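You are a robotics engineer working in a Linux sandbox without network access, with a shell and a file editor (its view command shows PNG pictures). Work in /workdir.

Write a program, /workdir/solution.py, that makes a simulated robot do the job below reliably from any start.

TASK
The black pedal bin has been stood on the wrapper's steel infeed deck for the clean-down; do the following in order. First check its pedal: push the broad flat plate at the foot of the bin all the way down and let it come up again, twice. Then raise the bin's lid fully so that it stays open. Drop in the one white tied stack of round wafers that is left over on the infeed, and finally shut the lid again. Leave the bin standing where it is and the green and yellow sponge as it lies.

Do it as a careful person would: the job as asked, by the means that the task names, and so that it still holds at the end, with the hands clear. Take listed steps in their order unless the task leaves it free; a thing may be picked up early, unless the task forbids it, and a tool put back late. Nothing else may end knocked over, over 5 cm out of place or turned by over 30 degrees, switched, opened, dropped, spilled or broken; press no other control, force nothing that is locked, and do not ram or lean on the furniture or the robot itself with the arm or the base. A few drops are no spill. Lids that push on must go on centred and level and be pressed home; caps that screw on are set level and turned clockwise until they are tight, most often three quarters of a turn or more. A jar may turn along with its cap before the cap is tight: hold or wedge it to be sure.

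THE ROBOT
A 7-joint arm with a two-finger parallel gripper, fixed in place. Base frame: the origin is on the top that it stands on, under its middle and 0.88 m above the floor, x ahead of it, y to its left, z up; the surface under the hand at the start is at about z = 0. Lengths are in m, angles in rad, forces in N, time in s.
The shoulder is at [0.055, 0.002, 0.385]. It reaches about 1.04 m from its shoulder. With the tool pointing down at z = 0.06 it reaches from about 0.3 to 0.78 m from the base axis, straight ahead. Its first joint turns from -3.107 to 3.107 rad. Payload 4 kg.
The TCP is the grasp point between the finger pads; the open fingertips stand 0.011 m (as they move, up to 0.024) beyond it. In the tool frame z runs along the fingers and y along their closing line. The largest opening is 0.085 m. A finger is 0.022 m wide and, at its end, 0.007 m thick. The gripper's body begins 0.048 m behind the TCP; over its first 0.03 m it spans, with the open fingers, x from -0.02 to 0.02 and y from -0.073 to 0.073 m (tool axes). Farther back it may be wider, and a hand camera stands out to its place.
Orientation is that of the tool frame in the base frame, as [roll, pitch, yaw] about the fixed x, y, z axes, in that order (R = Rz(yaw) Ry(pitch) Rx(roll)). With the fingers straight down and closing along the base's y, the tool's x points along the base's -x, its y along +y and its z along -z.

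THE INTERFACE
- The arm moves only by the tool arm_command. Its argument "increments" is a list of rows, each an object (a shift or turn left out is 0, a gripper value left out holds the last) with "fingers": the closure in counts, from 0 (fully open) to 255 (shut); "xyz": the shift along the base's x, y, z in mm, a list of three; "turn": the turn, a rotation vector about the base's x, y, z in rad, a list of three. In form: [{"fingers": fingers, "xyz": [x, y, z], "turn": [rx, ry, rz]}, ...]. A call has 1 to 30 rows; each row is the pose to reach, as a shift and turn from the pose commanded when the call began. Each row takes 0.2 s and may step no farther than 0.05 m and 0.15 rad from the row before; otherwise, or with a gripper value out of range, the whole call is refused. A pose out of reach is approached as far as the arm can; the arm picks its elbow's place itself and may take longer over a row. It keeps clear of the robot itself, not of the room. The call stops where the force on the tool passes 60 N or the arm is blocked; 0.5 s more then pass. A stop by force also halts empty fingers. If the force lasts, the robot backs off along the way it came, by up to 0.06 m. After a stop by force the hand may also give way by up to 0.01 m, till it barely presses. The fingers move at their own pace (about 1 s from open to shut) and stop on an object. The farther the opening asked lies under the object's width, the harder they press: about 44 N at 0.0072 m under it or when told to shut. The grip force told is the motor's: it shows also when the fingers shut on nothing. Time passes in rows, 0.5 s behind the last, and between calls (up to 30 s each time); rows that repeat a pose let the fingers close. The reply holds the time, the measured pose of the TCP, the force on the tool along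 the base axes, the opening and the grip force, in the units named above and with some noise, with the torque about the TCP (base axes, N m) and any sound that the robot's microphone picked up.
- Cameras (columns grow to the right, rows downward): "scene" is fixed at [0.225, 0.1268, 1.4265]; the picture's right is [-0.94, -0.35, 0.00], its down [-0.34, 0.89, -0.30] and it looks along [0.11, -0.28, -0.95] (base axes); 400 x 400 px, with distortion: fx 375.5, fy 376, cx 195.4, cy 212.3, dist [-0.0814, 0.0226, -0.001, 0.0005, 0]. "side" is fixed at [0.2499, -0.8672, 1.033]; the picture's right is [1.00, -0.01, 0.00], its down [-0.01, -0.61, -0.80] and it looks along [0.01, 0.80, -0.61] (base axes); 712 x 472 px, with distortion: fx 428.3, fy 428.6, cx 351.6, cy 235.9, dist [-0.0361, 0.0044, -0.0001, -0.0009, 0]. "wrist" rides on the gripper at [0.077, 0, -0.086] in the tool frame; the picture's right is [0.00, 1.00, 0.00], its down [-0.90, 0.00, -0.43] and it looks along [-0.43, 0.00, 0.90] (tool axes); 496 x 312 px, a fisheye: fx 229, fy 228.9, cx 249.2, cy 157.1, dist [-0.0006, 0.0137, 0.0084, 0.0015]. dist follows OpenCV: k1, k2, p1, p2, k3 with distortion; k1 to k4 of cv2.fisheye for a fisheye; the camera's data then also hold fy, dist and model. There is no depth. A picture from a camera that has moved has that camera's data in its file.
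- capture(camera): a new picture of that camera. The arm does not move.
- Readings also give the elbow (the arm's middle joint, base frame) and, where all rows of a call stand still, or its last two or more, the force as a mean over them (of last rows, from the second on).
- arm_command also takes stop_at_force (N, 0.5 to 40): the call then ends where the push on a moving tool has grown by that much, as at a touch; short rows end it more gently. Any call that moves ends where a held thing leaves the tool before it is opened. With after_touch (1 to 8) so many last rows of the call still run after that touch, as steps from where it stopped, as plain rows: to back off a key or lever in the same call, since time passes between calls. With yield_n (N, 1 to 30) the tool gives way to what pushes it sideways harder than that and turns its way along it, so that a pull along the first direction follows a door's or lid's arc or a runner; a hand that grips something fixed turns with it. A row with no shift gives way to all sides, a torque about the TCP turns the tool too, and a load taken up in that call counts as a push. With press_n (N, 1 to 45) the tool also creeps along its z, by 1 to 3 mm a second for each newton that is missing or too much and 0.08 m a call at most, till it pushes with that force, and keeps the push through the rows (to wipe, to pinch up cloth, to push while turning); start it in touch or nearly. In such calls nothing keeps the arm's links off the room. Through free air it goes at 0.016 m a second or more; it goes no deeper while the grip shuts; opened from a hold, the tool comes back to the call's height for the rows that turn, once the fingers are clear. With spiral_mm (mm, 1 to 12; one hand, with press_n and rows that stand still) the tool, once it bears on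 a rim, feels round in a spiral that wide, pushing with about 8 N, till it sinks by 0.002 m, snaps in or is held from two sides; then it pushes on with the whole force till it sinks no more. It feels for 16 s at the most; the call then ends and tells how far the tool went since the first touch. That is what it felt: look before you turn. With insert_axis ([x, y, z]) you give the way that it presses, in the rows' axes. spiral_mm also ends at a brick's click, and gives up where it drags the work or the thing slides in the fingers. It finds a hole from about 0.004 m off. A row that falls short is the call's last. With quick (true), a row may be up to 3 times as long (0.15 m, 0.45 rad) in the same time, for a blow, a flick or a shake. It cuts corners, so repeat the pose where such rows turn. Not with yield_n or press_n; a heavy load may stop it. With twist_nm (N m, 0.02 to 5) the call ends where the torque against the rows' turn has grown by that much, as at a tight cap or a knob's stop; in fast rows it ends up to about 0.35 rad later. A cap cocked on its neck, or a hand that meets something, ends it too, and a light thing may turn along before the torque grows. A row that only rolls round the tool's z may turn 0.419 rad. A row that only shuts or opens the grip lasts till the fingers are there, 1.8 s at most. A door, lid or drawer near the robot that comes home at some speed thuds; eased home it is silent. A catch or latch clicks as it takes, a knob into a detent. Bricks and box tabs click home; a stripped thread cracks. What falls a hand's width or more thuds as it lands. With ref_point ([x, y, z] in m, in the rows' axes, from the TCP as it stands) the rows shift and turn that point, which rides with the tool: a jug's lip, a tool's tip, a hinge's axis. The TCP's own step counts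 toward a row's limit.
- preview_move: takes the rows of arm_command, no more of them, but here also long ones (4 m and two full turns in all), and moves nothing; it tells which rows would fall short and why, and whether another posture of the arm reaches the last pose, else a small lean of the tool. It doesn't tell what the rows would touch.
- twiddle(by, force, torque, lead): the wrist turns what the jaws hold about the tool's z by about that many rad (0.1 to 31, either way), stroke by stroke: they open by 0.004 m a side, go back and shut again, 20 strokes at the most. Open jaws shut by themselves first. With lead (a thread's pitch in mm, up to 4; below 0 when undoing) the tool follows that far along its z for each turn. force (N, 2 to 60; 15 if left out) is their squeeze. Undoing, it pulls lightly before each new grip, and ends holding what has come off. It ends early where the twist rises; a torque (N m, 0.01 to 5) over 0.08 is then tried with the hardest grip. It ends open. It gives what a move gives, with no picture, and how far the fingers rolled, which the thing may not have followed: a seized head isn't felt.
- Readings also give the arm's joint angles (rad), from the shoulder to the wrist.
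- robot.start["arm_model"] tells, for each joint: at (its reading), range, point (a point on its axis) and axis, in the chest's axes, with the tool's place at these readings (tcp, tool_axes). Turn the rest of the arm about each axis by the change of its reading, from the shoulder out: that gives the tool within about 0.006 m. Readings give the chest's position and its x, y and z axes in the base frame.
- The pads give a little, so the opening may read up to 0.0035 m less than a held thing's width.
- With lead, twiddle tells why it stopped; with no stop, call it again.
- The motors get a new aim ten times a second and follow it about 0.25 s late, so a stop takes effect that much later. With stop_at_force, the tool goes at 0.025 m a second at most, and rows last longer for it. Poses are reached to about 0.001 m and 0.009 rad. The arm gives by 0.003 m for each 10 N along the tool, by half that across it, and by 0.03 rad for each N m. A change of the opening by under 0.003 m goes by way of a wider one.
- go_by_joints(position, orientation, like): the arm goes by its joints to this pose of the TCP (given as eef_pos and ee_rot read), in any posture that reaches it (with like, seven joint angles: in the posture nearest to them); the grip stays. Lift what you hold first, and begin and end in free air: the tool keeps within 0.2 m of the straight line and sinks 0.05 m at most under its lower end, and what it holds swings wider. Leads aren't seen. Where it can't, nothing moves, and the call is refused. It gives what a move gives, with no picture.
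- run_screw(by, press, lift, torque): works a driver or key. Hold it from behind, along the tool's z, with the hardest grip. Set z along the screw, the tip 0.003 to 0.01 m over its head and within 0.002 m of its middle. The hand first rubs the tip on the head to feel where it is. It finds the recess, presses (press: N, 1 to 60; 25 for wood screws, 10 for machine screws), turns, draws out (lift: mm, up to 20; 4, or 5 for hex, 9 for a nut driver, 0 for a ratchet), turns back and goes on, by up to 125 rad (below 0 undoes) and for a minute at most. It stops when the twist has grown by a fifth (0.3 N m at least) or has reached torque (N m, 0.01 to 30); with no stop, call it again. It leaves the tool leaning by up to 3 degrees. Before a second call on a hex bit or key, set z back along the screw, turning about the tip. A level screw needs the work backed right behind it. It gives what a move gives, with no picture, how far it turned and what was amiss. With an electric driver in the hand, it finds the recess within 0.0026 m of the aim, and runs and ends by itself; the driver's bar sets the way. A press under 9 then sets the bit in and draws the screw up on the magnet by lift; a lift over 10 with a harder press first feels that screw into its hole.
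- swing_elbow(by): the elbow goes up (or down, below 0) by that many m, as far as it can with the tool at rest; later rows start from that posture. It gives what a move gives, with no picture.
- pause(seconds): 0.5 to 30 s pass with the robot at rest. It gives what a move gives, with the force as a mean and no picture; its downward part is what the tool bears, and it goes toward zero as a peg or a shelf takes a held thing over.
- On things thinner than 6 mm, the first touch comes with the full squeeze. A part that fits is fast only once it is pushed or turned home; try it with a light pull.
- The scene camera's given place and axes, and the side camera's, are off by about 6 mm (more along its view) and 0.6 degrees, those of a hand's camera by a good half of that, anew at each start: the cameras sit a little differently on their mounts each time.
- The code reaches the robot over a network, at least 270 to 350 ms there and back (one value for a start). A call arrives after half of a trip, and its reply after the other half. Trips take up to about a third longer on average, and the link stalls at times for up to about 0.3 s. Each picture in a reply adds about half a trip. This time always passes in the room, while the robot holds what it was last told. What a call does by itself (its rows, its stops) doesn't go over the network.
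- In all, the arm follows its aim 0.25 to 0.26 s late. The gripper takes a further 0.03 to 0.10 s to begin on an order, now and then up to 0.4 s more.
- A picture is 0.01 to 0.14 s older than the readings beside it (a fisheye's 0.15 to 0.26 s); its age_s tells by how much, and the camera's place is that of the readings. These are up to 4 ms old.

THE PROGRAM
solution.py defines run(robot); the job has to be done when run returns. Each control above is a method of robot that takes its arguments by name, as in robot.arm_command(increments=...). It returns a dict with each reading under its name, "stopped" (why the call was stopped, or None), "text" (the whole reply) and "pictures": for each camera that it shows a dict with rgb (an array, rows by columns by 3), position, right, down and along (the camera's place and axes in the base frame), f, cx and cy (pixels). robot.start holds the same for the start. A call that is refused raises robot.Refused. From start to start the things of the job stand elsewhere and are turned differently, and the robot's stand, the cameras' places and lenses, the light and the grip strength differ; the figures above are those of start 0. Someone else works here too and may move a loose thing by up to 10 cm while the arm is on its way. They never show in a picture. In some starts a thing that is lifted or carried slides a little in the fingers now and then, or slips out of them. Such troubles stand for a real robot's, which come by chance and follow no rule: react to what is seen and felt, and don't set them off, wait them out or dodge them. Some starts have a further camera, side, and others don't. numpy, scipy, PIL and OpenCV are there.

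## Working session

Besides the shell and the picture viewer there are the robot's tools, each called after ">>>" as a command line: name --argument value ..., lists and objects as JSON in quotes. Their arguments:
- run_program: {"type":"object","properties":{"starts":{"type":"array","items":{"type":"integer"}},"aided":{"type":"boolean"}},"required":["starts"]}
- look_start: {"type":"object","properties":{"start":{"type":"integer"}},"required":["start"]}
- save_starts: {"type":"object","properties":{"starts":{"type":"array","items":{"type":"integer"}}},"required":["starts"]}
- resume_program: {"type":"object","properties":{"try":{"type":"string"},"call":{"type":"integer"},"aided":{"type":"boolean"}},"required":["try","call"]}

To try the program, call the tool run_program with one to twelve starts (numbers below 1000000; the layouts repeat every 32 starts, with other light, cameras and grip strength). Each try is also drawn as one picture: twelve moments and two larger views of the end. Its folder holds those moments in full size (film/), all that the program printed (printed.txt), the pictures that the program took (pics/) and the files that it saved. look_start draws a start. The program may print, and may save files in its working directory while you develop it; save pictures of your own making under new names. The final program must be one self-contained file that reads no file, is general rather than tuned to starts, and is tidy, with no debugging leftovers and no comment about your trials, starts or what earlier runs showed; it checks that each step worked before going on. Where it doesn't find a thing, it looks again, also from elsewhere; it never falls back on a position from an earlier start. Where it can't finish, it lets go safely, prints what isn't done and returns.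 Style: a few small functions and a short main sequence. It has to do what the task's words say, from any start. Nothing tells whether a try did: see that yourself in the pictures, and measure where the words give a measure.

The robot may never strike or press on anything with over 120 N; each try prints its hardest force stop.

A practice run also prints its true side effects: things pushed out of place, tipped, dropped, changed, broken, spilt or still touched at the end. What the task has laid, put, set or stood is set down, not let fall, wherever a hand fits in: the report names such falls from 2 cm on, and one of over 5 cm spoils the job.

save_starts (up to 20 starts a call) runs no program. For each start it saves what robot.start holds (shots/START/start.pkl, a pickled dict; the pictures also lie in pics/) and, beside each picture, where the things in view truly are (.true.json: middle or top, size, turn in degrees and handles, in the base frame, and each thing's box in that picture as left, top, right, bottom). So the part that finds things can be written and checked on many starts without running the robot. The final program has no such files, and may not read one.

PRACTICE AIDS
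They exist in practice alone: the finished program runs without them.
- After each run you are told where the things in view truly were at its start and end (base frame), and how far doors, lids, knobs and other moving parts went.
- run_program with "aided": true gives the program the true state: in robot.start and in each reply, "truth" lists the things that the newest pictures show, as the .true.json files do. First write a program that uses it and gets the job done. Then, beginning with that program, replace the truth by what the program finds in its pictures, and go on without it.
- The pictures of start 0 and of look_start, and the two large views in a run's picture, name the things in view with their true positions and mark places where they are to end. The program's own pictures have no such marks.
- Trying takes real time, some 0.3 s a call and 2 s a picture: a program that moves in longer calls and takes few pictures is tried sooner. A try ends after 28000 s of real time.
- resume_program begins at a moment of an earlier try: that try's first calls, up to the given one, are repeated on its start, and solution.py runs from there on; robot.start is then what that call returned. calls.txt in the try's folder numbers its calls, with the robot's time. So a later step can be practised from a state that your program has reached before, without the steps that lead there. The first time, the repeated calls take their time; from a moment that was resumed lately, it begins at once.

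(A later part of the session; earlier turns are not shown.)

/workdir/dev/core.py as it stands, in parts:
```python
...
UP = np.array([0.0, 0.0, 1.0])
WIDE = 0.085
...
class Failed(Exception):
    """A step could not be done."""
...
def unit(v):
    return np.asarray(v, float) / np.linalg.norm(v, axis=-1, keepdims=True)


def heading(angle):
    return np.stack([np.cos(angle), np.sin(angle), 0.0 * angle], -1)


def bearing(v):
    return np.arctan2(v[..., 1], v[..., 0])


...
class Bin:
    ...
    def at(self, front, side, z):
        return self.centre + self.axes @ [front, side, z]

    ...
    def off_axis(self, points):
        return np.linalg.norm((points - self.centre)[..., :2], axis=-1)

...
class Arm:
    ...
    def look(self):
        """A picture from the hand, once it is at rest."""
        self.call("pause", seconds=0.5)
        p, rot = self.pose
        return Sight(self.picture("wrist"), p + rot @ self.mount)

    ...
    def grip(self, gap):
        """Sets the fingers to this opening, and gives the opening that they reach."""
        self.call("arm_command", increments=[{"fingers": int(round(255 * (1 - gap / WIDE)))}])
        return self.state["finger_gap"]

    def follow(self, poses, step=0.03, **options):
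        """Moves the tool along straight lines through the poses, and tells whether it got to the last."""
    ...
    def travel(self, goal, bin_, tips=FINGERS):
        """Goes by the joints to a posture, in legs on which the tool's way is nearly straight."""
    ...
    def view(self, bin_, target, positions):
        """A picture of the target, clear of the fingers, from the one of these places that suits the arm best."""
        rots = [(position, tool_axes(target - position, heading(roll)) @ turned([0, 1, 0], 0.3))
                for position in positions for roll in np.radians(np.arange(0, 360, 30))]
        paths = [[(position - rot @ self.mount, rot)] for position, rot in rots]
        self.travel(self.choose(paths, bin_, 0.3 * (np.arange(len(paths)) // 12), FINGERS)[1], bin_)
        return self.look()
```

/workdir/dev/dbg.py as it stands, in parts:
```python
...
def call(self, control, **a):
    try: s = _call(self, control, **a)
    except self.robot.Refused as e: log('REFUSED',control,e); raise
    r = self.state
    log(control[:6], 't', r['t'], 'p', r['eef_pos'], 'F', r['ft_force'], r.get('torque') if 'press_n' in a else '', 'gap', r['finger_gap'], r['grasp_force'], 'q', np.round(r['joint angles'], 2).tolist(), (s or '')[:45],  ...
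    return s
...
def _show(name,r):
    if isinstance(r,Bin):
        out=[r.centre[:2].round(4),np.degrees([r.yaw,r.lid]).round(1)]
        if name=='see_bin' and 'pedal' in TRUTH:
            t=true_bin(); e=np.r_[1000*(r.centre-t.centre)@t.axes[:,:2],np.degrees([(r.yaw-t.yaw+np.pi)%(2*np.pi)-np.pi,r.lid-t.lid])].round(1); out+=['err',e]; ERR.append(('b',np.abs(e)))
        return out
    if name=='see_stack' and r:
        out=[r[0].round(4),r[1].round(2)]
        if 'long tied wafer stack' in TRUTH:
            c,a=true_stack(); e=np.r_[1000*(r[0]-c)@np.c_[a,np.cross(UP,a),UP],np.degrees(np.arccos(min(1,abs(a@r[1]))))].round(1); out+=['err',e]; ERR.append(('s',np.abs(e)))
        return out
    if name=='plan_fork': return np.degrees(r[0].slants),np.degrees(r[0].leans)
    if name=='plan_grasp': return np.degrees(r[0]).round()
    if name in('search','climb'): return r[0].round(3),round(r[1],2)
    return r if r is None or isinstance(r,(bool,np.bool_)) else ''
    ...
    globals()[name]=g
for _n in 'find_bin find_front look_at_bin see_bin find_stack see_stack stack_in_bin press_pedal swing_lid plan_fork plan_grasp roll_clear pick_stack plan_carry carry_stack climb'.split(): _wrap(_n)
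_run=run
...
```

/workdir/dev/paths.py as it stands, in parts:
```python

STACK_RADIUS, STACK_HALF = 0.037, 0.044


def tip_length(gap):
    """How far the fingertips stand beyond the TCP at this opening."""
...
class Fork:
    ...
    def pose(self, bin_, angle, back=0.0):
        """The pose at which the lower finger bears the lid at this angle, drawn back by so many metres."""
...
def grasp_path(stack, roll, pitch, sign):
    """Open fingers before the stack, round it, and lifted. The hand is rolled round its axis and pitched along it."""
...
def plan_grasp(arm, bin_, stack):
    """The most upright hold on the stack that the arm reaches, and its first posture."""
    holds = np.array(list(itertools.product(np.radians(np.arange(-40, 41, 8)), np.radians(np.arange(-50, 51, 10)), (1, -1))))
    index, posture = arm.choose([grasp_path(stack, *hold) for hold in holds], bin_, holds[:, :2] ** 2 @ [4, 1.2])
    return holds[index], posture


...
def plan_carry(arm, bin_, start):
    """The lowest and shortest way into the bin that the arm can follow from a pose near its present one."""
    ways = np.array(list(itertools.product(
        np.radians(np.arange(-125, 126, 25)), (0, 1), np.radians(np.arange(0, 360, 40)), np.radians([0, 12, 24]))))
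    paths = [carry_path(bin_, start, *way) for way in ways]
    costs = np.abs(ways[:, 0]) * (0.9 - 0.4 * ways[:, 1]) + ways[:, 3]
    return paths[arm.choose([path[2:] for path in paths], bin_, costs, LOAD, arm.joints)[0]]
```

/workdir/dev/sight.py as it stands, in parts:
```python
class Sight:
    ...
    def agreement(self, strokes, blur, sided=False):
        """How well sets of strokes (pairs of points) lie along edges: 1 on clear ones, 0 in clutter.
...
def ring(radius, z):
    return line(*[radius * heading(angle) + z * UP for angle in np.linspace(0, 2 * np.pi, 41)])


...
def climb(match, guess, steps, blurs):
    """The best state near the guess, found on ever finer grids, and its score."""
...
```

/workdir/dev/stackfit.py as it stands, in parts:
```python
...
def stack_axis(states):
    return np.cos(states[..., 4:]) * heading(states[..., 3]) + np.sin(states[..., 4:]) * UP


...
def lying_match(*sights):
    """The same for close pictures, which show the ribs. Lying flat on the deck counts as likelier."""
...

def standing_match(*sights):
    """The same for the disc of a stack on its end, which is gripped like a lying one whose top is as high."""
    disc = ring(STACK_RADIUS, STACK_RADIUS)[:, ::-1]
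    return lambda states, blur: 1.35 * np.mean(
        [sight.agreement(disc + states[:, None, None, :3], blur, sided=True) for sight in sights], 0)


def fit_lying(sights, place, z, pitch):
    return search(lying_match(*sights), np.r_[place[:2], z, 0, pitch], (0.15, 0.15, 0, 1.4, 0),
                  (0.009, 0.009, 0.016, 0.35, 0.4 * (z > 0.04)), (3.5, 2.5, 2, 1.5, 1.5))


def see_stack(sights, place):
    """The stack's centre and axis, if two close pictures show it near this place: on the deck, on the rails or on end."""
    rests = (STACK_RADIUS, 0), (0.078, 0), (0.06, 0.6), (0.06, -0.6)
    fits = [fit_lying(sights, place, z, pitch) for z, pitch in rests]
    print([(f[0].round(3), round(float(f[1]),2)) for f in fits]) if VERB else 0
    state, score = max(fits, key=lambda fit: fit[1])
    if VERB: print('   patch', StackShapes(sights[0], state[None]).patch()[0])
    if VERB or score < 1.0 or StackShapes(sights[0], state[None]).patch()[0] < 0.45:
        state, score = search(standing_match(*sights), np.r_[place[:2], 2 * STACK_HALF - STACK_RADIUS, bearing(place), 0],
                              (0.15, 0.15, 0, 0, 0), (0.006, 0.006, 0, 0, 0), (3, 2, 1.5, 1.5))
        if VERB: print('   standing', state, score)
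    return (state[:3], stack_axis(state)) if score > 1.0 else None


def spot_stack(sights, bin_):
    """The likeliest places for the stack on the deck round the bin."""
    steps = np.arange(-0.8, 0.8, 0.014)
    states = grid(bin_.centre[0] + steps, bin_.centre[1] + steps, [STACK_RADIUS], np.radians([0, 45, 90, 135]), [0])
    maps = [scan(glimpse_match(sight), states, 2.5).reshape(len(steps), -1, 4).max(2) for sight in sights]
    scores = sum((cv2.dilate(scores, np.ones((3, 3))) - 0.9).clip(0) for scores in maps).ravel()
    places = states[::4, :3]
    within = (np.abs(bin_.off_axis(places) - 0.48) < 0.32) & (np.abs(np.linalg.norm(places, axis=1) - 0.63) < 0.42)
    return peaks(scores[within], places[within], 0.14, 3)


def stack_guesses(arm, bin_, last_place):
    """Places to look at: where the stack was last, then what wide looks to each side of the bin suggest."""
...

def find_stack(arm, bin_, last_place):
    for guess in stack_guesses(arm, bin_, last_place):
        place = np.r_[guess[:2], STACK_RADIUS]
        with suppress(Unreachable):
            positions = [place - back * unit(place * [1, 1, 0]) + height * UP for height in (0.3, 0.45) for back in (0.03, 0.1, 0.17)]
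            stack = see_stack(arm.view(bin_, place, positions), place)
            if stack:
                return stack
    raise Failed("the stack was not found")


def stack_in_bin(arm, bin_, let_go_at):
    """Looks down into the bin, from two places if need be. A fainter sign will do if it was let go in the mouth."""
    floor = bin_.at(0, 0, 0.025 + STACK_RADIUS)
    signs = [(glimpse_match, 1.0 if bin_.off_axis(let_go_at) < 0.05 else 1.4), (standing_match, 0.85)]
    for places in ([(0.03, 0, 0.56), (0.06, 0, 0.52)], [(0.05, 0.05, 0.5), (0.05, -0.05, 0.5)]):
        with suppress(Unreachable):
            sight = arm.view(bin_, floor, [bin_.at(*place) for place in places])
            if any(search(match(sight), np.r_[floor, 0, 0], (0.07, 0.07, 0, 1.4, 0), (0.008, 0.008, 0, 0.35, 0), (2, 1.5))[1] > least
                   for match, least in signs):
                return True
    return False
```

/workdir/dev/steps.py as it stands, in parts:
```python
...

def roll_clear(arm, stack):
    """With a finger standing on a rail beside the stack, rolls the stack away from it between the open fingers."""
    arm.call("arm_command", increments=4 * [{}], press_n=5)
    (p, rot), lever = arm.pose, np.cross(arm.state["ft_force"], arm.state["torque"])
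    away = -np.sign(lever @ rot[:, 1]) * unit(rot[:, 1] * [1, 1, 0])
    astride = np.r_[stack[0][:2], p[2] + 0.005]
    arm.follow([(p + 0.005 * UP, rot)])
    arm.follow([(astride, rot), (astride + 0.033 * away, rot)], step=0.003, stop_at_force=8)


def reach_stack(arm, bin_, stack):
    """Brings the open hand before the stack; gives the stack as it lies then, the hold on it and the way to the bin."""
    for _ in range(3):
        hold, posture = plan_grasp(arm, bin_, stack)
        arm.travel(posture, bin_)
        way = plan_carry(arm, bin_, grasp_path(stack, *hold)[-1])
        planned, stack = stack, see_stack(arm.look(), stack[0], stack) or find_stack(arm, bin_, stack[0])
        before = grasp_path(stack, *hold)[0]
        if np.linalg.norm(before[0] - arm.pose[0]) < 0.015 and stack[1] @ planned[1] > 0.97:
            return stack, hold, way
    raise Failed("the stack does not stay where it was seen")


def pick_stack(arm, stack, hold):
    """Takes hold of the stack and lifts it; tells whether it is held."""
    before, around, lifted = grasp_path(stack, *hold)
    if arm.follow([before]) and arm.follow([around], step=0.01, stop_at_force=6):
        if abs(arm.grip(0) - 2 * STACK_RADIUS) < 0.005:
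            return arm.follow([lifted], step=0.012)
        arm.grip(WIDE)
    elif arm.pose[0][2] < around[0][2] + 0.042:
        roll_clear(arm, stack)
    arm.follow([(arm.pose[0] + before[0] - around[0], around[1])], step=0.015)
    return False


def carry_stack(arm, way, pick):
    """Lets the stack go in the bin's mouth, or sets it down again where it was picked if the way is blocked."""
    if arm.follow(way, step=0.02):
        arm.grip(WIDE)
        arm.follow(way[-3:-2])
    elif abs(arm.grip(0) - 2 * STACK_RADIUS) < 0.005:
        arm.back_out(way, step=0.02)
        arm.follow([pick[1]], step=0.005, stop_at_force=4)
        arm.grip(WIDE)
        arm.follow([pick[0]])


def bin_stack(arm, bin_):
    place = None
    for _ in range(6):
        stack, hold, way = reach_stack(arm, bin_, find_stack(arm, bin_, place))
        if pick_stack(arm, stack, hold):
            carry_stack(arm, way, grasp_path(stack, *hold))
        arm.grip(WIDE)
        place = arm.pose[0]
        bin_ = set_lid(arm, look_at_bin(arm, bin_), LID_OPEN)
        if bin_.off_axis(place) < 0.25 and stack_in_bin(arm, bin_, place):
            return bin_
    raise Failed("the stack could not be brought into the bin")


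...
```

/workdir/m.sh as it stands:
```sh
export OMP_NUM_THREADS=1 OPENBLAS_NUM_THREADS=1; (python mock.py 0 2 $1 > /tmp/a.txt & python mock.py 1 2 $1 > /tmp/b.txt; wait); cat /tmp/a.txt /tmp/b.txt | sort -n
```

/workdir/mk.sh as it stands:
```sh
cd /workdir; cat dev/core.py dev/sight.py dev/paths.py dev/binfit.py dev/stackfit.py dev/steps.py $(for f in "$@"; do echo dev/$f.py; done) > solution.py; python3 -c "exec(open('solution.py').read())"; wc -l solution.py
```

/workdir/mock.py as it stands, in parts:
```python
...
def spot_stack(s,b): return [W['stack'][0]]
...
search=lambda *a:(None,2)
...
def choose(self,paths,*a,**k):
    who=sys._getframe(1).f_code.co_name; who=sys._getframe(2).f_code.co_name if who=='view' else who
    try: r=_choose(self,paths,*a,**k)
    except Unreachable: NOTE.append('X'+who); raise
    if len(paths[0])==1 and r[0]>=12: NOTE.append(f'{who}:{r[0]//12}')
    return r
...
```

```bash
cd /workdir && cut -c1-200 runs/020_start98/log.txt | sed 's/ q \[[^]]*\]//' | sed -n 18,75p
```

```text
== pick_stack
arm_co t 22.4 p [0.6266, -0.494, 0.1236] F [-0.3, 0.0, 0.0]  gap 0.0851 0.1   
arm_co t 26.8 p [0.6578, -0.4996, 0.0389] F [-0.3, 0.0, -0.2]  gap 0.0851 0.0   
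arm_co t 28.8 p [0.6576, -0.4998, 0.0391] F [-0.8, -0.6, 2.5]  gap 0.0745 27.7   
arm_co t 31.5 p [0.6415, -0.4971, 0.1384] F [0.2, -0.6, -1.3]  gap 0.0745 26.9   
=> pick_stack True
arm_co t 34.7 p [0.5986, -0.2626, 0.1385] F [-0.5, -0.1, 0.1]  gap 0.0745 27.3   
arm_co t 36.2 p [0.5987, -0.2631, 0.1385] F [-0.1, -1.2, -0.7]  gap 0.0853 0.1   
  pic 3 scene {'n lid': -0.0, 'stack': [0.623, -0.3, 0.037], ' rail': 0.0}
arm_co t 37.9 p [0.5986, -0.2631, 0.1384] F [0.0, 0.4, -0.2]  gap 0.0853 0.0   
go_by_ t 40.8 p [0.6024, -0.2129, 0.24] F [0.7, -0.6, 0.6]  gap 0.0853 0.1   
pause t 42.2 p [0.6023, -0.2127, 0.2394] F [-0.3, 0.5, 0.4]  gap 0.0853 0.1   
  pic 3 wrist {'n lid': -0.0, 'stack': [0.623, -0.3, 0.037], ' rail': 0.0}
go_by_ t 45.0 p [0.6089, -0.2269, 0.2259] F [-0.5, -0.2, -0.1]  gap 0.0853 0.1   
go_by_ t 46.8 p [0.5836, -0.2531, 0.2536] F [0.1, -1.0, 0.2]  gap 0.0853 0.1   
go_by_ t 48.6 p [0.5381, -0.1914, 0.2604] F [-0.1, -0.1, 0.4]  gap 0.0853 0.1   
pause t 49.9 p [0.5378, -0.1917, 0.2597] F [-0.1, 0.6, -0.2]  gap 0.0853 0.0   
  pic 4 wrist {'n lid': -0.0, 'stack': [0.623, -0.3, 0.037], ' rail': 0.0}
  pic 5 scene {'n lid': -0.0, 'stack': [0.623, -0.3, 0.037], ' rail': 0.0}
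== plan_grasp
=> plan_grasp [  0.   0. -57.]
go_by_ t 54.2 p [0.6228, -0.2998, 0.1267] F [-0.4, -0.6, 0.3]  gap 0.0853 0.1   
pause t 55.6 p [0.6231, -0.2999, 0.127] F [0.1, -1.3, 0.2]  gap 0.0853 0.1   
  pic 5 wrist {'n lid': -0.0, 'stack': [0.623, -0.3, 0.037], ' rail': 0.0}
== pick_stack
arm_co t 57.2 p [0.6231, -0.2999, 0.127] F [0.2, 0.0, -0.2]  gap 0.0853 0.0   
arm_co t 61.3 p [0.6247, -0.3004, 0.0559] F [-0.3, 0.1, -0.6]  gap 0.0853 0.0 stopped in row 9: the force on the tool chang  
== roll_clear
arm_co t 63.0 p [0.625, -0.3002, 0.0559] F [-2.8, 1.5, 5.4] [0.0, 0.03, 0.02] gap 0.0853 0.4   
arm_co t 64.1 p [0.624, -0.3005, 0.0578] F [-0.3, -0.3, 1.5]  gap 0.0853 0.1   
arm_co t 67.1 p [0.6244, -0.3123, 0.0613] F [-1.0, 1.4, 0.8]  gap 0.0853 0.3 stopped in row 11: the force on the tool chan  
=> roll_clear None
arm_co t 69.4 p [0.6219, -0.3124, 0.1518] F [0.4, -0.2, 0.4]  gap 0.0853 0.0   
=> pick_stack False
arm_co t 70.5 p [0.6227, -0.3125, 0.1513] F [0.5, 0.0, 0.2]  gap 0.0853 0.1   
  pic 6 scene {'n lid': -0.0, 'stack': [0.622, -0.3, 0.037], ' rail': -0.0}
== plan_grasp
=> plan_grasp [  0.   0. -57.]
go_by_ t 72.6 p [0.6219, -0.3001, 0.1274] F [-0.4, -0.1, 0.5]  gap 0.0853 0.0   
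pause t 74.0 p [0.6217, -0.3003, 0.1273] F [-0.7, -0.9, 0.7]  gap 0.0853 0.0   
  pic 6 wrist {'n lid': -0.0, 'stack': [0.622, -0.3, 0.037], ' rail': -0.0}
== pick_stack
arm_co t 75.7 p [0.6217, -0.3003, 0.1273] F [0.4, 0.5, -0.4]  gap 0.0853 0.1   
arm_co t 79.8 p [0.6218, -0.3009, 0.0558] F [-0.1, 0.0, 0.3]  gap 0.0853 0.8 stopped in row 9: the force on the tool chang  
== roll_clear
arm_co t 81.5 p [0.6221, -0.3008, 0.0558] F [-2.7, 0.5, 5.1] [0.08, 0.02, 0.02] gap 0.0853 0.2   
arm_co t 82.7 p [0.6211, -0.3007, 0.057] F [0.1, 0.9, 0.3]  gap 0.0853 0.0   
arm_co t 85.7 p [0.6236, -0.3126, 0.0616] F [0.5, 1.3, -0.4]  gap 0.0853 0.3 stopped in row 11: the force on the tool chan  
=> roll_clear None
arm_co t 87.8 p [0.6244, -0.3134, 0.1527] F [0.1, -0.2, -0.3]  gap 0.0853 0.0   
=> pick_stack False
arm_co t 88.9 p [0.6241, -0.3132, 0.1524] F [-0.1, -0.4, 0.5]  gap 0.0853 0.0   
  pic 7 scene {'n lid': -0.0, 'stack': [0.622, -0.3, 0.037], ' rail': 0.0}
== plan_grasp
=> plan_grasp [  0.   0. -57.]
go_by_ t 91.2 p [0.6222, -0.2993, 0.1272] F [0.0, -0.2, 0.3]  gap 0.0853 0.1   
pause t 92.5 p [0.6219, -0.2997, 0.1272] F [0.0, -0.4, -0.5]  gap 0.0853 0.0   
  pic 7 wrist {'n lid': -0.0, 'stack': [0.622, -0.3, 0.037], ' rail': 0.0}
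```

```bash
cd /workdir && cut -c1-260 runs/020_start96/log.txt; cut -c1-200 runs/020_start99/log.txt | sed 's/ q \[[^]]*\]//' | tail -42
```

```text
=> climb (array([ 0.075,  0.002, -0.084]), np.float64(0.68))
  pic 0 scene {'n lid': -0.0, 'stack': [0.689, 0.188, 0.037]}
  pic 1 scene {'n lid': -0.0, 'stack': [0.689, 0.188, 0.037]}
== plan_grasp
=> plan_grasp [ 0.  0. 57.]
go_by_ t 5.1 p [0.2522, -0.2508, 0.5996] F [-0.1, 0.0, 0.2]  gap 0.0848 0.0 q [-2.33, -0.25, -0.89, 1.37, -0.38, 1.74, -2.22]   
go_by_ t 7.1 p [-0.0576, -0.3189, 0.6591] F [-0.1, 0.7, -1.1]  gap 0.0848 0.1 q [-2.72, -0.06, -0.45, 1.16, -0.35, 1.79, -1.9]   
go_by_ t 13.1 p [0.1378, -0.6059, 0.3024] F [0.0, -0.7, 0.1]  gap 0.0848 0.1 q [-1.15, 0.7, 0.01, 1.38, 0.7, 1.03, -0.69]   
go_by_ t 16.1 p [0.5833, -0.3449, 0.2067] F [-0.1, -0.9, -0.7]  gap 0.0848 0.0 q [-0.43, 0.9, 0.0, 1.16, 0.35, 1.07, -0.53]   
go_by_ t 19.8 p [0.6895, 0.1874, 0.128] F [0.5, -0.1, -0.2]  gap 0.0848 0.0 q [0.29, 1.1, 0.0, 0.93, -0.0, 1.12, -0.38]  thud 
pause t 21.1 p [0.6894, 0.1874, 0.1277] F [0.1, 0.2, -0.3]  gap 0.0848 0.0 q [0.29, 1.1, 0.0, 0.93, -0.0, 1.12, -0.38]   
  pic 1 wrist {'n lid': -0.0, 'stack': [1.26, 0.441, -0.842], ' rail': 0.0}
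  pic 2 scene {'n lid': -0.0, 'stack': [1.316, 0.477, -0.842], ' rail': 0.0}
== plan_grasp
=> plan_grasp [ 0.  0. 57.]
go_by_ t 76.8 p [0.7069, 0.1677, 0.1722] F [0.1, 0.3, 0.3]  gap 0.0851 0.1   
go_by_ t 80.1 p [0.667, 0.3107, 0.1345] F [0.8, 1.4, 1.0]  gap 0.0851 0.0   
pause t 81.5 p [0.6669, 0.3102, 0.134] F [0.6, -0.5, -0.5]  gap 0.0851 0.0   
  pic 7 wrist {'n lid': -0.0, 'stack': [0.667, 0.31, 0.044], ' rail': 0.0}
== pick_stack
arm_co t 83.1 p [0.6669, 0.3102, 0.134] F [0.4, -0.1, -0.1]  gap 0.0851 0.0   
arm_co t 87.5 p [0.6674, 0.3093, 0.0478] F [-0.5, -0.2, 5.5]  gap 0.0856 0.4   
arm_co t 88.8 p [0.6678, 0.3096, 0.0483] F [-1.2, 0.3, 6.0]  gap 0.0846 21.3   
arm_co t 90.6 p [0.6677, 0.3094, 0.0488] F [0.4, -0.2, 0.1]  gap 0.085 0.1   
arm_co t 92.8 p [0.6681, 0.3095, 0.1347] F [0.2, -0.6, -1.1]  gap 0.085 0.0   
=> pick_stack False
arm_co t 93.9 p [0.6679, 0.3096, 0.1342] F [-0.7, 0.8, -0.3]  gap 0.085 0.1   
  pic 8 scene {'n lid': -0.0, 'stack': [0.668, 0.31, 0.044], ' rail': 0.0}
== plan_grasp
=> plan_grasp [ 0.  0. 57.]
go_by_ t 96.2 p [0.6679, 0.3099, 0.1345] F [-0.3, -1.5, -0.4]  gap 0.085 0.1   
pause t 97.5 p [0.668, 0.3099, 0.1344] F [-0.7, 0.4, -0.4]  gap 0.085 0.1   
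  pic 8 wrist {'n lid': -0.0, 'stack': [0.668, 0.31, 0.044], ' rail': 0.0}
== pick_stack
arm_co t 99.1 p [0.6683, 0.3097, 0.1328] F [0.0, 0.3, 0.9]  gap 0.085 0.0   
arm_co t 103.5 p [0.6687, 0.3108, 0.0476] F [-0.4, 0.5, 4.3]  gap 0.085 0.0   
arm_co t 104.8 p [0.6688, 0.3111, 0.0483] F [-1.4, -0.8, 6.0]  gap 0.0844 20.6   
arm_co t 106.9 p [0.6685, 0.3112, 0.049] F [-0.5, 0.2, -0.5]  gap 0.0848 0.0   
arm_co t 109.1 p [0.6685, 0.3101, 0.1341] F [-0.8, 1.0, -0.3]  gap 0.0848 0.1   
=> pick_stack False
arm_co t 110.2 p [0.6685, 0.3102, 0.1346] F [0.0, 0.4, 0.8]  gap 0.0848 0.0   
  pic 9 scene {'n lid': -0.0, 'stack': [0.67, 0.311, 0.044], ' rail': 0.0}
== plan_grasp
=> plan_grasp [ 0.  0. 57.]
go_by_ t 112.1 p [0.6696, 0.3113, 0.1335] F [-0.5, -0.7, -0.3]  gap 0.0848 0.1   
pause t 113.5 p [0.6697, 0.3113, 0.1337] F [0.0, -0.1, -0.4]  gap 0.0848 0.0   
  pic 9 wrist {'n lid': -0.0, 'stack': [0.67, 0.311, 0.044], ' rail': 0.0}
== pick_stack
arm_co t 115.1 p [0.6708, 0.3098, 0.1334] F [0.0, 0.6, -0.4]  gap 0.0848 0.1   
arm_co t 119.5 p [0.6696, 0.3108, 0.0476] F [-1.9, 0.9, 4.7]  gap 0.0854 1.8   
arm_co t 120.8 p [0.6701, 0.3109, 0.0484] F [-1.0, 0.4, 6.1]  gap 0.0844 19.9   
arm_co t 123.1 p [0.6705, 0.3111, 0.0498] F [0.2, 0.2, -0.3]  gap 0.0852 0.0   
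arm_co t 125.4 p [0.6693, 0.3124, 0.1355] F [-0.5, -0.7, -0.4]  gap 0.0852 0.1   
=> pick_stack False
arm_co t 126.4 p [0.6694, 0.3123, 0.1353] F [-0.2, -1.2, -0.4]  gap 0.0852 0.1   
```

```bash
cd /workdir && python - <<'E'
s=open('dev/stackfit.py').read()
a=s.index('def standing_match'); b=s.index('def spot_stack')
new='''def standing_match(*sights):
    """The same for the top disc of a stack on its end, whose state gives the place to grip it at."""
    disc = ring(STACK_RADIUS, 2 * STACK_HALF - STANDING_GRIP)[:, ::-1]
    return lambda states, blur: 1.35 * np.mean(
        [sight.agreement(disc + states[:, None, None, :3], blur, sided=True) for sight in sights], 0)


def fit_lying(sights, place, z, pitch, free):
    """The best state and score of a stack lying near this place. If free, its height and pitch are fitted too."""
    return search(lying_match(*sights), np.r_[place[:2], z, 0, pitch], (0.15, 0.15, 0, 1.4, 0),
                  (0.009, 0.009, 0.016 * free, 0.35, 0.4 * free), (3.5, 2.5, 2, 1.5, 1.5))


def see_stack(sights, place):
    """The stack's centre and axis, if two close pictures show it near this place: flat, on the rails or on end."""
    rests = (STACK_RADIUS, 0, False), (0.078, 0, True), (0.06, 0.6, True), (0.06, -0.6, True)
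    fits = [fit_lying(sights, place, *rest) for rest in rests]
    fits.append(search(standing_match(*sights), np.r_[place[:2], STANDING_GRIP, bearing(place), 0],
                       (0.15, 0.15, 0, 0, 0), (0.006, 0.006, 0, 0, 0), (3, 2, 1.5, 1.5)))
    state, score = max(fits, key=lambda fit: fit[1])
    return (state[:3], stack_axis(state)) if score > 0.8 else None


def confirm_stack(sight, stack):
    """The stack measured anew in a picture from just before it, unless it is no longer where it was."""
    centre, axis = stack
    pitch = np.arcsin(axis[2])
    fits = [climb(match(sight), np.r_[centre, bearing(axis), pitch], (0.002, 0.002, 0, 0.03, 0), (2, 1.5))
            for match in (lying_match, standing_match)]
    state, score = max(fits, key=lambda fit: fit[1])
    _, elsewhere = fit_lying([sight], centre, centre[2], pitch, False)
    return (state[:3], stack_axis(state)) if score > max(elsewhere - 0.3, 0.5) else None


'''
s=s[:a]+new+s[b:]
a=s.index('def find_stack'); 
new='''def find_stack(arm, bin_, last_place):
    for guess in stack_guesses(arm, bin_, last_place):
        place, outward = np.r_[guess[:2], STACK_RADIUS], bearing(guess)
        with suppress(Unreachable):
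            first = arm.view(bin_, place, [place - back * heading(outward) + height * UP
                                           for height in (0.3, 0.45) for back in (0.03, 0.1, 0.17)])
            second = arm.view(bin_, place, [first.position + 0.12 * heading(outward + turn) + rise * UP
                                            for rise in (0, 0.12) for turn in (np.pi, 2, -2)])
            stack = see_stack([first, second], place)
            if stack:
                return stack
    raise Failed("the stack was not found")


def stack_in_bin(arm, bin_, let_go_at):
    """Looks down into the bin, from two places if need be. A fainter sign will do if it was let go in the mouth."""
    floor = bin_.at(0, 0, 0.025)
    signs = [(glimpse_match, STACK_RADIUS, 1.0 if bin_.off_axis(let_go_at) < 0.05 else 1.4),
             (standing_match, STANDING_GRIP, 0.85)]
    for places in ([(0.03, 0, 0.56), (0.06, 0, 0.52)], [(0.05, 0.05, 0.5), (0.05, -0.05, 0.5)]):
        with suppress(Unreachable):
            sight = arm.view(bin_, floor + STACK_RADIUS * UP, [bin_.at(*place) for place in places])
            for match, height, least in signs:
                _, score = search(match(sight), np.r_[floor + height * UP, 0, 0], (0.07, 0.07, 0, 1.4, 0),
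                                  (0.008, 0.008, 0, 0.35, 0), (2, 1.5))
                if score > least:
                    return True
    return False
'''
open('dev/stackfit.py','w').write(s[:a]+new)

s=open('dev/paths.py').read()
s=s.replace("STACK_RADIUS, STACK_HALF = 0.037, 0.044\n","STACK_RADIUS, STACK_HALF = 0.037, 0.044\n# A stack on its end is gripped this high, so that the fingertips stay above the guide rails.\nSTANDING_GRIP = 0.064\n")
s=s.replace('''    index, posture = arm.choose([grasp_path(stack, *hold) for hold in holds], bin_, holds[:, :2] ** 2 @ [4, 1.2])
''','''    roll, pitch, _ = holds.T
    costs = 4 * roll ** 2 + 0.6 * pitch ** 2 + 0.6 * (pitch + np.arcsin(stack[1][2])) ** 2
    index, posture = arm.choose([grasp_path(stack, *hold) for hold in holds], bin_, costs)
''')
open('dev/paths.py','w').write(s)

s=open('dev/steps.py').read()
a=s.index('def roll_clear'); b=s.index('def carry_stack')
new='''def roll_clear(arm, stack):
    """With a finger standing on a rail beside the stack, rolls the stack away from it between the open fingers.

    Tells whether it rolled. One that lies between both rails does not, and the fingers are then left astride it.
    """
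    arm.call("arm_command", increments=4 * [{}], press_n=5)
    (p, rot), lever = arm.pose, np.cross(arm.state["ft_force"], arm.state["torque"])
    away = np.copysign(0.033, -lever @ rot[:, 1]) * unit(rot[:, 1] * [1, 1, 0])
    astride = np.r_[stack[0][:2], p[2] + 0.005]
    arm.follow([(p + 0.005 * UP, rot)])
    rolled = arm.follow([(astride, rot), (astride + away, rot)], step=0.003, stop_at_force=8)
    if not rolled:
        arm.follow([(astride, rot)], step=0.003)
    return rolled


def reach_stack(arm, bin_, place):
    """Finds the stack and brings the open hand before it; gives the stack, the hold on it and the way to the bin."""
    for _ in range(3):
        seen = find_stack(arm, bin_, place)
        hold, posture = plan_grasp(arm, bin_, seen)
        arm.travel(posture, bin_)
        way = plan_carry(arm, bin_, grasp_path(seen, *hold)[-1])
        stack, place = confirm_stack(arm.look(), seen), seen[0]
        if stack:
            return stack, hold, way
    raise Failed("the stack does not stay where it was seen")


def pick_stack(arm, stack, hold):
    """Takes hold of the stack and lifts it; tells whether it is held."""
    before, around, lifted = grasp_path(stack, *hold)
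    astride = arm.follow([before]) and arm.follow([around], step=0.01, stop_at_force=6)
    if not astride and arm.pose[0][2] < around[0][2] + 0.042:
        astride = not roll_clear(arm, stack)
    if astride and abs(arm.grip(0) - 2 * STACK_RADIUS) < 0.006:
        return arm.follow([lifted], step=0.012)
    arm.grip(WIDE)
    arm.follow([(arm.pose[0] + before[0] - around[0], around[1])], step=0.015)
    return False


'''
s=s[:a]+new+s[b:]
s=s.replace("reach_stack(arm, bin_, find_stack(arm, bin_, place))","reach_stack(arm, bin_, place)")
open('dev/steps.py','w').write(s)
s=open('dev/drops.py').read()
s=s.replace("reach_stack(arm, bin_, find_stack(arm, bin_, place))","reach_stack(arm, bin_, place)")
open('dev/drops.py','w').write(s)
s=open('dev/dbg.py').read()
s=s.replace("if name=='see_stack' and r:","if name in('see_stack','confirm_stack') and r:").replace("find_stack see_stack stack_in_bin","find_stack see_stack confirm_stack stack_in_bin")
open('dev/dbg.py','w').write(s)
E
cat mock.py | head -80; sh mk.sh dbg
```

```text
import pickle,json,glob,time,sys,io,contextlib
for f in 'core sight paths binfit stackfit steps'.split(): exec(open(f'dev/{f}.py').read())
class Refused(Exception): pass
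W={}; NOTE=[]
Sight=lambda *a:None
camera_mount=lambda *a:np.array([0.0769,0,-0.0867])
def see_bin(s,g): return W['bin']
def see_stack(s,p,k=None):
    c,a=W['stack']; return c,(-a if k and a@k[1]<0 else a)
def spot_stack(s,b): return [W['stack'][0]]
def find_bin(arm):
    guess=W['bin']; arm.view(guess, guess.at(0, 0, RIM_Z), [guess.centre - back * unit(guess.centre) + 0.66 * UP for back in (0.03, 0.09, 0.15)])
    view_bin(arm,guess); return guess
search=lambda *a:(None,2)
_choose=Arm.choose
def choose(self,paths,*a,**k):
    who=sys._getframe(1).f_code.co_name; who=sys._getframe(2).f_code.co_name if who=='view' else who
    try: r=_choose(self,paths,*a,**k)
    except Unreachable: NOTE.append('X'+who); raise
    if len(paths[0])==1 and r[0]>=12: NOTE.append(f'{who}:{r[0]//12}')
    return r
Arm.choose=choose
class Mock:
    Refused=Refused
    def __init__(s,i,rng=None):
        s.start=pickle.load(open(f'shots/{i}/start.pkl','rb')); s.chain=Chain(s.start); s.q=np.array(s.start['joint angles'])
        th={}
        for f in glob.glob(f'shots/{i}/pics/*.true.json'):
            for t in json.load(open(f))['things']: th[t['name']]=t
        t=th['long tied wafer stack']; c=np.array(t['centre']); yaw=np.radians(t['yaw']); b=th['pedal bin']; e=np.zeros(3)
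        if rng is not None:
            c=c+rng.uniform(0,0.1)*heading(rng.uniform(0,6.28)); yaw=rng.uniform(-3.14,3.14); e=rng.normal(size=3)*[0.002,0.002,0.015]
        W['stack']=(c,heading(yaw)); W['bin']=Bin(*(np.r_[b['centre'][:2],np.radians(b['yaw']-90)]+e))
        s.t=0; s.legs=0; s.stopped=None
    def rep(s):
        p,r,_,_=s.chain.forward(s.q[None]); st,s.stopped=s.stopped,None
        return dict(t=s.t,eef_pos=p[0].tolist(),ee_rot=Rotation.from_matrix(r[0]).as_euler('xyz').tolist(),stopped=st,ft_force=[0,0,0],finger_gap=0.075,grasp_force=0,pictures=dict(wrist=0,scene=0,side=0),**{'joint angles':s.q.tolist()})
    def arm_command(s,increments,**k):
        p,r,_,_=s.chain.forward(s.q[None])
        if k.get('stop_at_force')==20: increments=increments[:-8]; s.stopped='force'
        if k.get('stop_at_force')==5: W['bin']=W['bin'].with_lid(LID_OPEN-W['bin'].lid)
        for row in increments:
            if 'xyz' in row: s.q=s.chain.solve(s.q[None],p+np.array(row['xyz'])/1000,Rotation.from_rotvec(row['turn']).as_matrix()@r,3)[0][0]
        return s.rep()
    def go_by_joints(s,position,orientation,like): s.t+=np.abs(s.q-like).max(); s.legs+=1; s.q=np.array(like); return s.rep()
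    def pause(s,seconds): return s.rep()
    def capture(s,camera): return s.rep()
if __name__=='__main__':
  for i in range(int(sys.argv[1]),32,int(sys.argv[2])):
    r=Mock(i,np.random.default_rng(i+int(sys.argv[3])) if len(sys.argv)>3 else None); t0=time.time(); out=io.StringIO(); NOTE.clear()
    with contextlib.redirect_stdout(out): run(r)
    if NOTE or out.getvalue(): print(i,round(time.time()-t0),round(r.t,1),r.legs,'r%.2f'%np.hypot(*W['stack'][0][:2]),NOTE,out.getvalue().strip(),flush=True)
972 solution.py
```

```bash
cd /workdir && python - <<'E'
s=open('mock.py').read()
s=s.replace("Sight=lambda *a:None","import types\nSight=lambda p,pos=None:types.SimpleNamespace(position=pos)")
s=s.replace("def spot_stack(s,b)","def confirm_stack(s,k): return k\ndef spot_stack(s,b)")
open('mock.py','w').write(s)
E
time sh m.sh
```

```text
7 8 13.8 27 r0.70 ['view_bin:1', 'view_bin:1', 'view_bin:1'] 
12 8 16.0 29 r0.74 ['view_bin:2', 'view_bin:2', 'view_bin:2'] 
22 8 14.3 27 r0.72 ['view_bin:2', 'view_bin:2', 'view_bin:2'] 
real	2m15.775s
user	4m9.124s
sys	0m14.342s
```

>>> run_program --starts '[54,39,44,99]' --aided true

```text
start 54: the program ran to its end; ended at 256 s after 88 calls; force stops 0; side effects: none; picture: runs/021_start54/film.png
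truly, at the start (base frame, m): pedal middle [0.499, -0.545, 0.039], turned to -0.0 degrees (shut 0.0, open 6.0); pedal bin lid middle [0.55, -0.405, 0.363], turned to -0.0 degrees (shut 0.0, open 94.0); long tied wafer stack middle [0.707, 0.156, 0.037], turned -80.0 degrees; pedal bin middle [0.551, -0.404, 0.173], turned -20.0 degrees
truly, at the end (base frame, m): pedal middle [0.499, -0.545, 0.039], turned to -0.0 degrees (shut 0.0, open 6.0); pedal bin lid middle [0.551, -0.405, 0.363], turned to -0.0 degrees (shut 0.0, open 94.0); long tied wafer stack middle [0.552, -0.458, 0.062], turned -179.0 degrees; pedal bin middle [0.551, -0.404, 0.173], turned -20.0 degrees
truly, parts that move: pedal turns from 0 (shut) to 6 (open) degrees: -0 at the start, -0 to 6.4 on the way, -0 at the end; pedal bin lid turns from 0 (shut) to 94 (open) degrees: -0 at the start, -0 to 94 on the way, -0 at the end; sliding guide rail slides from 0 (shut) to 30 (open) mm: 0 at the start, 0 to 0 on the way, 0 at the end; chain pusher slides from -104 (shut) to 4 (open) mm: -0 at the start, -0 to -0 on the way, -0 at the end; chain carrier slides from -578 (shut) to 1534 (open) mm: 0 at the start, 0 to 0 on the way, 0 at the end; chain carrier slides from -793 (shut) to 1320 (open) mm: 0 at the start, 0 to 0 on the way, 0 at the end; chain carrier slides from -363 (shut) to 1749 (open) mm: 0 at the start, 0 to 0 on the way, 0 at the end; chain carrier slides from -1008 (shut) to 1104 (open) mm: 0 at the start, 0 to 0 on the way, 0 at the end
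picks 1 rolls 0 swings 2 presses 2 see_bin 5 see_stack 1 lost 0 thuds 3 refused 1 [1.  1.5 0.3 0.2] [1.5 1.4 0.  0.9]

start 39: the program ran to its end; ended at 305 s after 107 calls; force stops 0; side effects: none; picture: runs/021_start39/film.png
truly, at the start (base frame, m): pedal middle [0.754, -0.046, 0.039], turned to -0.0 degrees (shut 0.0, open 6.0); pedal bin lid middle [0.712, 0.097, 0.363], turned to -0.0 degrees (shut 0.0, open 94.0); long tied wafer stack middle [0.381, 0.584, 0.037], turned -121.0 degrees; pedal bin middle [0.712, 0.098, 0.173], turned 16.0 degrees
truly, at the end (base frame, m): pedal middle [0.755, -0.046, 0.039], turned to -0.0 degrees (shut 0.0, open 6.0); pedal bin lid middle [0.712, 0.097, 0.363], turned to -0.0 degrees (shut 0.0, open 94.0); long tied wafer stack middle [0.726, 0.094, 0.062], turned -138.0 degrees; pedal bin middle [0.712, 0.098, 0.173], turned 16.0 degrees
truly, parts that move: pedal turns from 0 (shut) to 6 (open) degrees: -0 at the start, -0 to 6.4 on the way, -0 at the end; pedal bin lid turns from 0 (shut) to 94 (open) degrees: -0 at the start, -0 to 94 on the way, -0 at the end; sliding guide rail slides from 0 (shut) to 30 (open) mm: 0 at the start, 0 to 0 on the way, 0 at the end; chain pusher slides from -104 (shut) to 4 (open) mm: -0 at the start, -0 to -0 on the way, -0 at the end; chain carrier slides from -1223 (shut) to 890 (open) mm: 0 at the start, 0 to 0 on the way, 0 at the end; chain carrier slides from -793 (shut) to 1320 (open) mm: 0 at the start, 0 to 0 on the way, 0 at the end; chain carrier slides from -578 (shut) to 1534 (open) mm: 0 at the start, 0 to 0 on the way, 0 at the end; chain carrier slides from -460 (shut) to 1653 (open) mm: 0 at the start, 0 to 0 on the way,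 0 at the end
picks 2 rolls 0 swings 2 presses 2 see_bin 6 see_stack 2 lost 1 thuds 3 refused 0 [2.9 1.3 0.5 1.1] [2.5 0.2 1.3 1.5]

start 44: the program ran to its end; ended at 255 s after 90 calls; force stops 0; side effects: none; picture: runs/021_start44/film.png
truly, at the start (base frame, m): pedal middle [0.767, -0.088, 0.039], turned to -0.0 degrees (shut 0.0, open 6.0); pedal bin lid middle [0.721, 0.054, 0.363], turned to -0.0 degrees (shut 0.0, open 94.0); long tied wafer stack middle [0.458, 0.578, 0.037], turned -36.0 degrees; pedal bin middle [0.721, 0.055, 0.173], turned 18.0 degrees
truly, at the end (base frame, m): pedal middle [0.767, -0.088, 0.039], turned to -0.0 degrees (shut 0.0, open 6.0); pedal bin lid middle [0.721, 0.054, 0.363], turned to -0.0 degrees (shut 0.0, open 94.0); long tied wafer stack middle [0.724, 0.04, 0.062], turned -139.0 degrees; pedal bin middle [0.721, 0.055, 0.173], turned 18.0 degrees
truly, parts that move: pedal turns from 0 (shut) to 6 (open) degrees: -0 at the start, -0 to 6.5 on the way, -0 at the end; pedal bin lid turns from 0 (shut) to 94 (open) degrees: -0 at the start, -0 to 94 on the way, -0 at the end; sliding guide rail slides from 0 (shut) to 30 (open) mm: 0 at the start, 0 to 0 on the way, 0 at the end; chain pusher slides from -104 (shut) to 4 (open) mm: -0 at the start, -0 to -0 on the way, -0 at the end
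picks 1 rolls 0 swings 2 presses 2 see_bin 5 see_stack 1 lost 0 thuds 2 refused 0 [0.6 1.6 0.2 0.5] [1.5 1.9 0.  0.7]

start 99: the program ran to its end; ended at 296 s after 105 calls; force stops 0; side effects: none; picture: runs/021_start99/film.png
truly, at the start (base frame, m): pedal middle [0.165, 0.463, 0.039], turned to -0.0 degrees (shut 0.0, open 6.0); pedal bin lid middle [0.313, 0.484, 0.363], turned to -0.0 degrees (shut 0.0, open 94.0); long tied wafer stack middle [0.788, 0.175, 0.037], turned 86.0 degrees; pedal bin middle [0.314, 0.484, 0.173], turned -82.0 degrees
truly, at the end (base frame, m): pedal middle [0.165, 0.463, 0.039], turned to -0.0 degrees (shut 0.0, open 6.0); pedal bin lid middle [0.313, 0.484, 0.363], turned to -0.0 degrees (shut 0.0, open 94.0); long tied wafer stack middle [0.298, 0.444, 0.062], turned 74.0 degrees; pedal bin middle [0.314, 0.484, 0.173], turned -82.0 degrees
truly, parts that move: pedal turns from 0 (shut) to 6 (open) degrees: -0 at the start, -0 to 6.4 on the way, -0 at the end; pedal bin lid turns from 0 (shut) to 94 (open) degrees: -0 at the start, -0 to 94 on the way, -0 at the end; sliding guide rail slides from 0 (shut) to 30 (open) mm: 0 at the start, 0 to 0 on the way, 0 at the end; chain pusher slides from -104 (shut) to 4 (open) mm: -0 at the start, -0 to -0 on the way, -0 at the end
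picks 1 rolls 0 swings 2 presses 2 see_bin 7 see_stack 1 lost 0 thuds 2 refused 0 [0.4 1.  0.7 0.2] [1.2 0.4 0.  0.7]
```

```bash
cd /workdir && for n in 54 39 44 99; do echo; echo "## $n"; grep -n -B2 -E "thud|REFUSED|held thing" runs/021_start$n/log.txt | sed 's/ q \[[^]]*\]//' | cut -c1-190; done; echo; sed 's/ q \[[^]]*\]//' runs/021_start44/log.txt | grep -A16 -m1 "== press_pedal" | cut -c1-200
```

```text
## 54
26-arm_co t 34.0 p [0.4852, -0.5599, 0.0389] F [-0.8, 0.3, 2.4]  gap 0.0 22.8 stopped in row 22: the force on the tool chan click 
27-arm_co t 40.8 p [0.4839, -0.5598, 0.0608] F [-2.1, 0.3, 9.7]  gap 0.0 22.6   
28:arm_co t 47.7 p [0.4839, -0.5582, 0.0727] F [0.1, 0.2, -0.1]  gap 0.0 22.9  thud 
--
33-arm_co t 57.5 p [0.4861, -0.5588, 0.0391] F [1.7, 0.5, 3.1]  gap 0.0 23.2 stopped in row 22: the force on the tool chan click 
34-arm_co t 64.4 p [0.484, -0.5591, 0.0618] F [-2.8, 1.5, 8.8]  gap 0.0 23.7   
35:arm_co t 71.2 p [0.484, -0.5588, 0.0727] F [-0.5, 0.8, 0.2]  gap 0.0 22.8  thud 
--
77-go_by_ t 136.6 p [0.2576, -0.5678, 0.6596] F [0.1, 0.0, -0.3]  gap 0.0854 0.1   
78-go_by_ t 140.1 p [0.7118, -0.1851, 0.8687] F [-0.3, 0.6, 0.2]  gap 0.0854 0.0   
79:REFUSED go_by_joints it found no way there; nothing moved
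--
115-arm_co t 193.4 p [0.3752, -0.3177, 0.4502] F [-0.2, 0.7, -1.2]  gap 0.0738 30.0   
116-arm_co t 197.9 p [0.5361, -0.4125, 0.3092] F [0.3, 0.4, -1.4]  gap 0.0738 29.8   
117:arm_co t 199.4 p [0.536, -0.4128, 0.3097] F [1.1, -0.3, 0.0]  gap 0.0852 0.0  thud 

## 39
26-arm_co t 33.5 p [0.7543, -0.0648, 0.039] F [-1.4, -0.4, 2.7]  gap 0.0001 14.0 stopped in row 21: the force on the tool chan click 
27-arm_co t 40.4 p [0.7541, -0.0659, 0.0613] F [-1.8, -0.5, 8.8]  gap 0.0001 14.5   
28:arm_co t 47.2 p [0.7526, -0.0645, 0.0728] F [-0.1, 0.2, -0.3]  gap 0.0001 14.4  thud 
--
33-arm_co t 57.0 p [0.7535, -0.0645, 0.0391] F [-1.9, -0.2, 1.9]  gap 0.0001 14.2 stopped in row 21: the force on the tool chan click 
34-arm_co t 63.8 p [0.7524, -0.066, 0.0605] F [-2.5, -1.3, 8.5]  gap 0.0001 14.2   
35:arm_co t 70.8 p [0.7521, -0.0647, 0.0739] F [0.1, 0.5, 0.4]  gap 0.0001 14.1  thud 
--
107-arm_co t 169.1 p [0.3819, 0.5858, 0.0384] F [-0.4, -0.6, -1.3]  gap 0.085 0.1   
108-arm_co t 171.0 p [0.3814, 0.5856, 0.0381] F [-0.3, -0.2, -0.1]  gap 0.074 21.2   
109:arm_co t 173.7 p [0.3825, 0.5862, 0.1174] F [-0.2, 0.3, 0.7]  gap 0.0001 17.1 stopped in row 9: the held thing left the too  
--
159-arm_co t 245.0 p [0.5889, 0.0928, 0.4492] F [-0.1, -0.7, -1.4]  gap 0.0747 21.3   
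160-arm_co t 248.7 p [0.7047, 0.0819, 0.3097] F [0.5, -0.3, -0.6]  gap 0.0747 20.3   
161:arm_co t 249.9 p [0.7048, 0.082, 0.31] F [0.8, -0.2, 0.0]  gap 0.0852 0.1  thud 

## 44
37-arm_co t 65.8 p [0.7657, -0.1069, 0.0394] F [0.9, -0.8, 1.3]  gap 0.0002 19.3 stopped in row 21: the force on the tool chan click 
38-arm_co t 72.6 p [0.7643, -0.1084, 0.0609] F [-3.1, 1.1, 8.5]  gap 0.0002 19.6   
39:arm_co t 79.4 p [0.7632, -0.1079, 0.0734] F [0.1, -0.4, 1.0]  gap 0.0002 19.1  thud 
--
117-arm_co t 193.8 p [0.4599, -0.0121, 0.4505] F [1.0, 0.1, -1.2]  gap 0.0743 26.1   
118-arm_co t 199.0 p [0.7183, 0.0403, 0.3118] F [-0.8, -0.1, -0.8]  gap 0.0743 27.2   
119:arm_co t 200.2 p [0.718, 0.04, 0.3112] F [0.8, 0.7, 0.1]  gap 0.0851 0.0  thud 

## 99
37-arm_co t 60.7 p [0.1441, 0.4602, 0.0407] F [-0.6, -1.1, 2.5]  gap 0.0 17.1 stopped in row 19: the force on the tool chan click 
38-arm_co t 67.5 p [0.1443, 0.4601, 0.061] F [-2.1, -2.9, 8.8]  gap 0.0 17.1   
39:arm_co t 74.4 p [0.1453, 0.4604, 0.0761] F [0.2, -0.6, 0.6]  gap 0.0 21.5  thud 
--
136-arm_co t 223.4 p [0.3026, 0.4708, 0.4158] F [0.8, 0.5, -0.3]  gap 0.0747 26.8   
137-arm_co t 225.5 p [0.301, 0.4705, 0.3102] F [-0.2, -0.3, -0.8]  gap 0.0747 26.3   
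138:arm_co t 226.7 p [0.3013, 0.4701, 0.3104] F [0.0, 1.1, 0.5]  gap 0.0852 0.0  thud 

== press_pedal
arm_co t 36.7 p [0.7661, -0.1042, 0.0847] F [-0.3, 0.7, 0.8]  gap 0.0002 19.5   
arm_co t 41.8 p [0.7655, -0.107, 0.0391] F [0.9, 0.8, 1.7]  gap 0.0002 19.8 stopped in row 22: the force on the tool chan click 
arm_co t 48.6 p [0.7634, -0.1091, 0.0606] F [-4.2, -0.3, 9.2]  gap 0.0002 19.1   
arm_co t 55.6 p [0.7621, -0.108, 0.0735] F [0.5, 0.1, -0.3]  gap 0.0002 19.2   
arm_co t 59.7 p [0.7628, -0.1062, 0.081] F [-1.0, 0.4, 0.4]  gap 0.0002 20.0   
=> press_pedal True
== press_pedal
arm_co t 60.7 p [0.7648, -0.108, 0.0823] F [-0.5, -0.2, 0.3]  gap 0.0002 19.2   
arm_co t 65.8 p [0.7657, -0.1069, 0.0394] F [0.9, -0.8, 1.3]  gap 0.0002 19.3 stopped in row 21: the force on the tool chan click 
arm_co t 72.6 p [0.7643, -0.1084, 0.0609] F [-3.1, 1.1, 8.5]  gap 0.0002 19.6   
arm_co t 79.4 p [0.7632, -0.1079, 0.0734] F [0.1, -0.4, 1.0]  gap 0.0002 19.1  thud 
arm_co t 82.6 p [0.7628, -0.1076, 0.0803] F [-0.9, -0.2, 0.0]  gap 0.0002 19.5   
=> press_pedal True
arm_co t 84.2 p [0.7723, -0.1328, 0.161] F [-0.5, -0.3, -0.5]  gap 0.0002 19.6   
arm_co t 86.2 p [0.772, -0.1327, 0.1603] F [-1.0, -0.3, -0.1]  gap 0.0852 0.1   
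== look_at_bin
```

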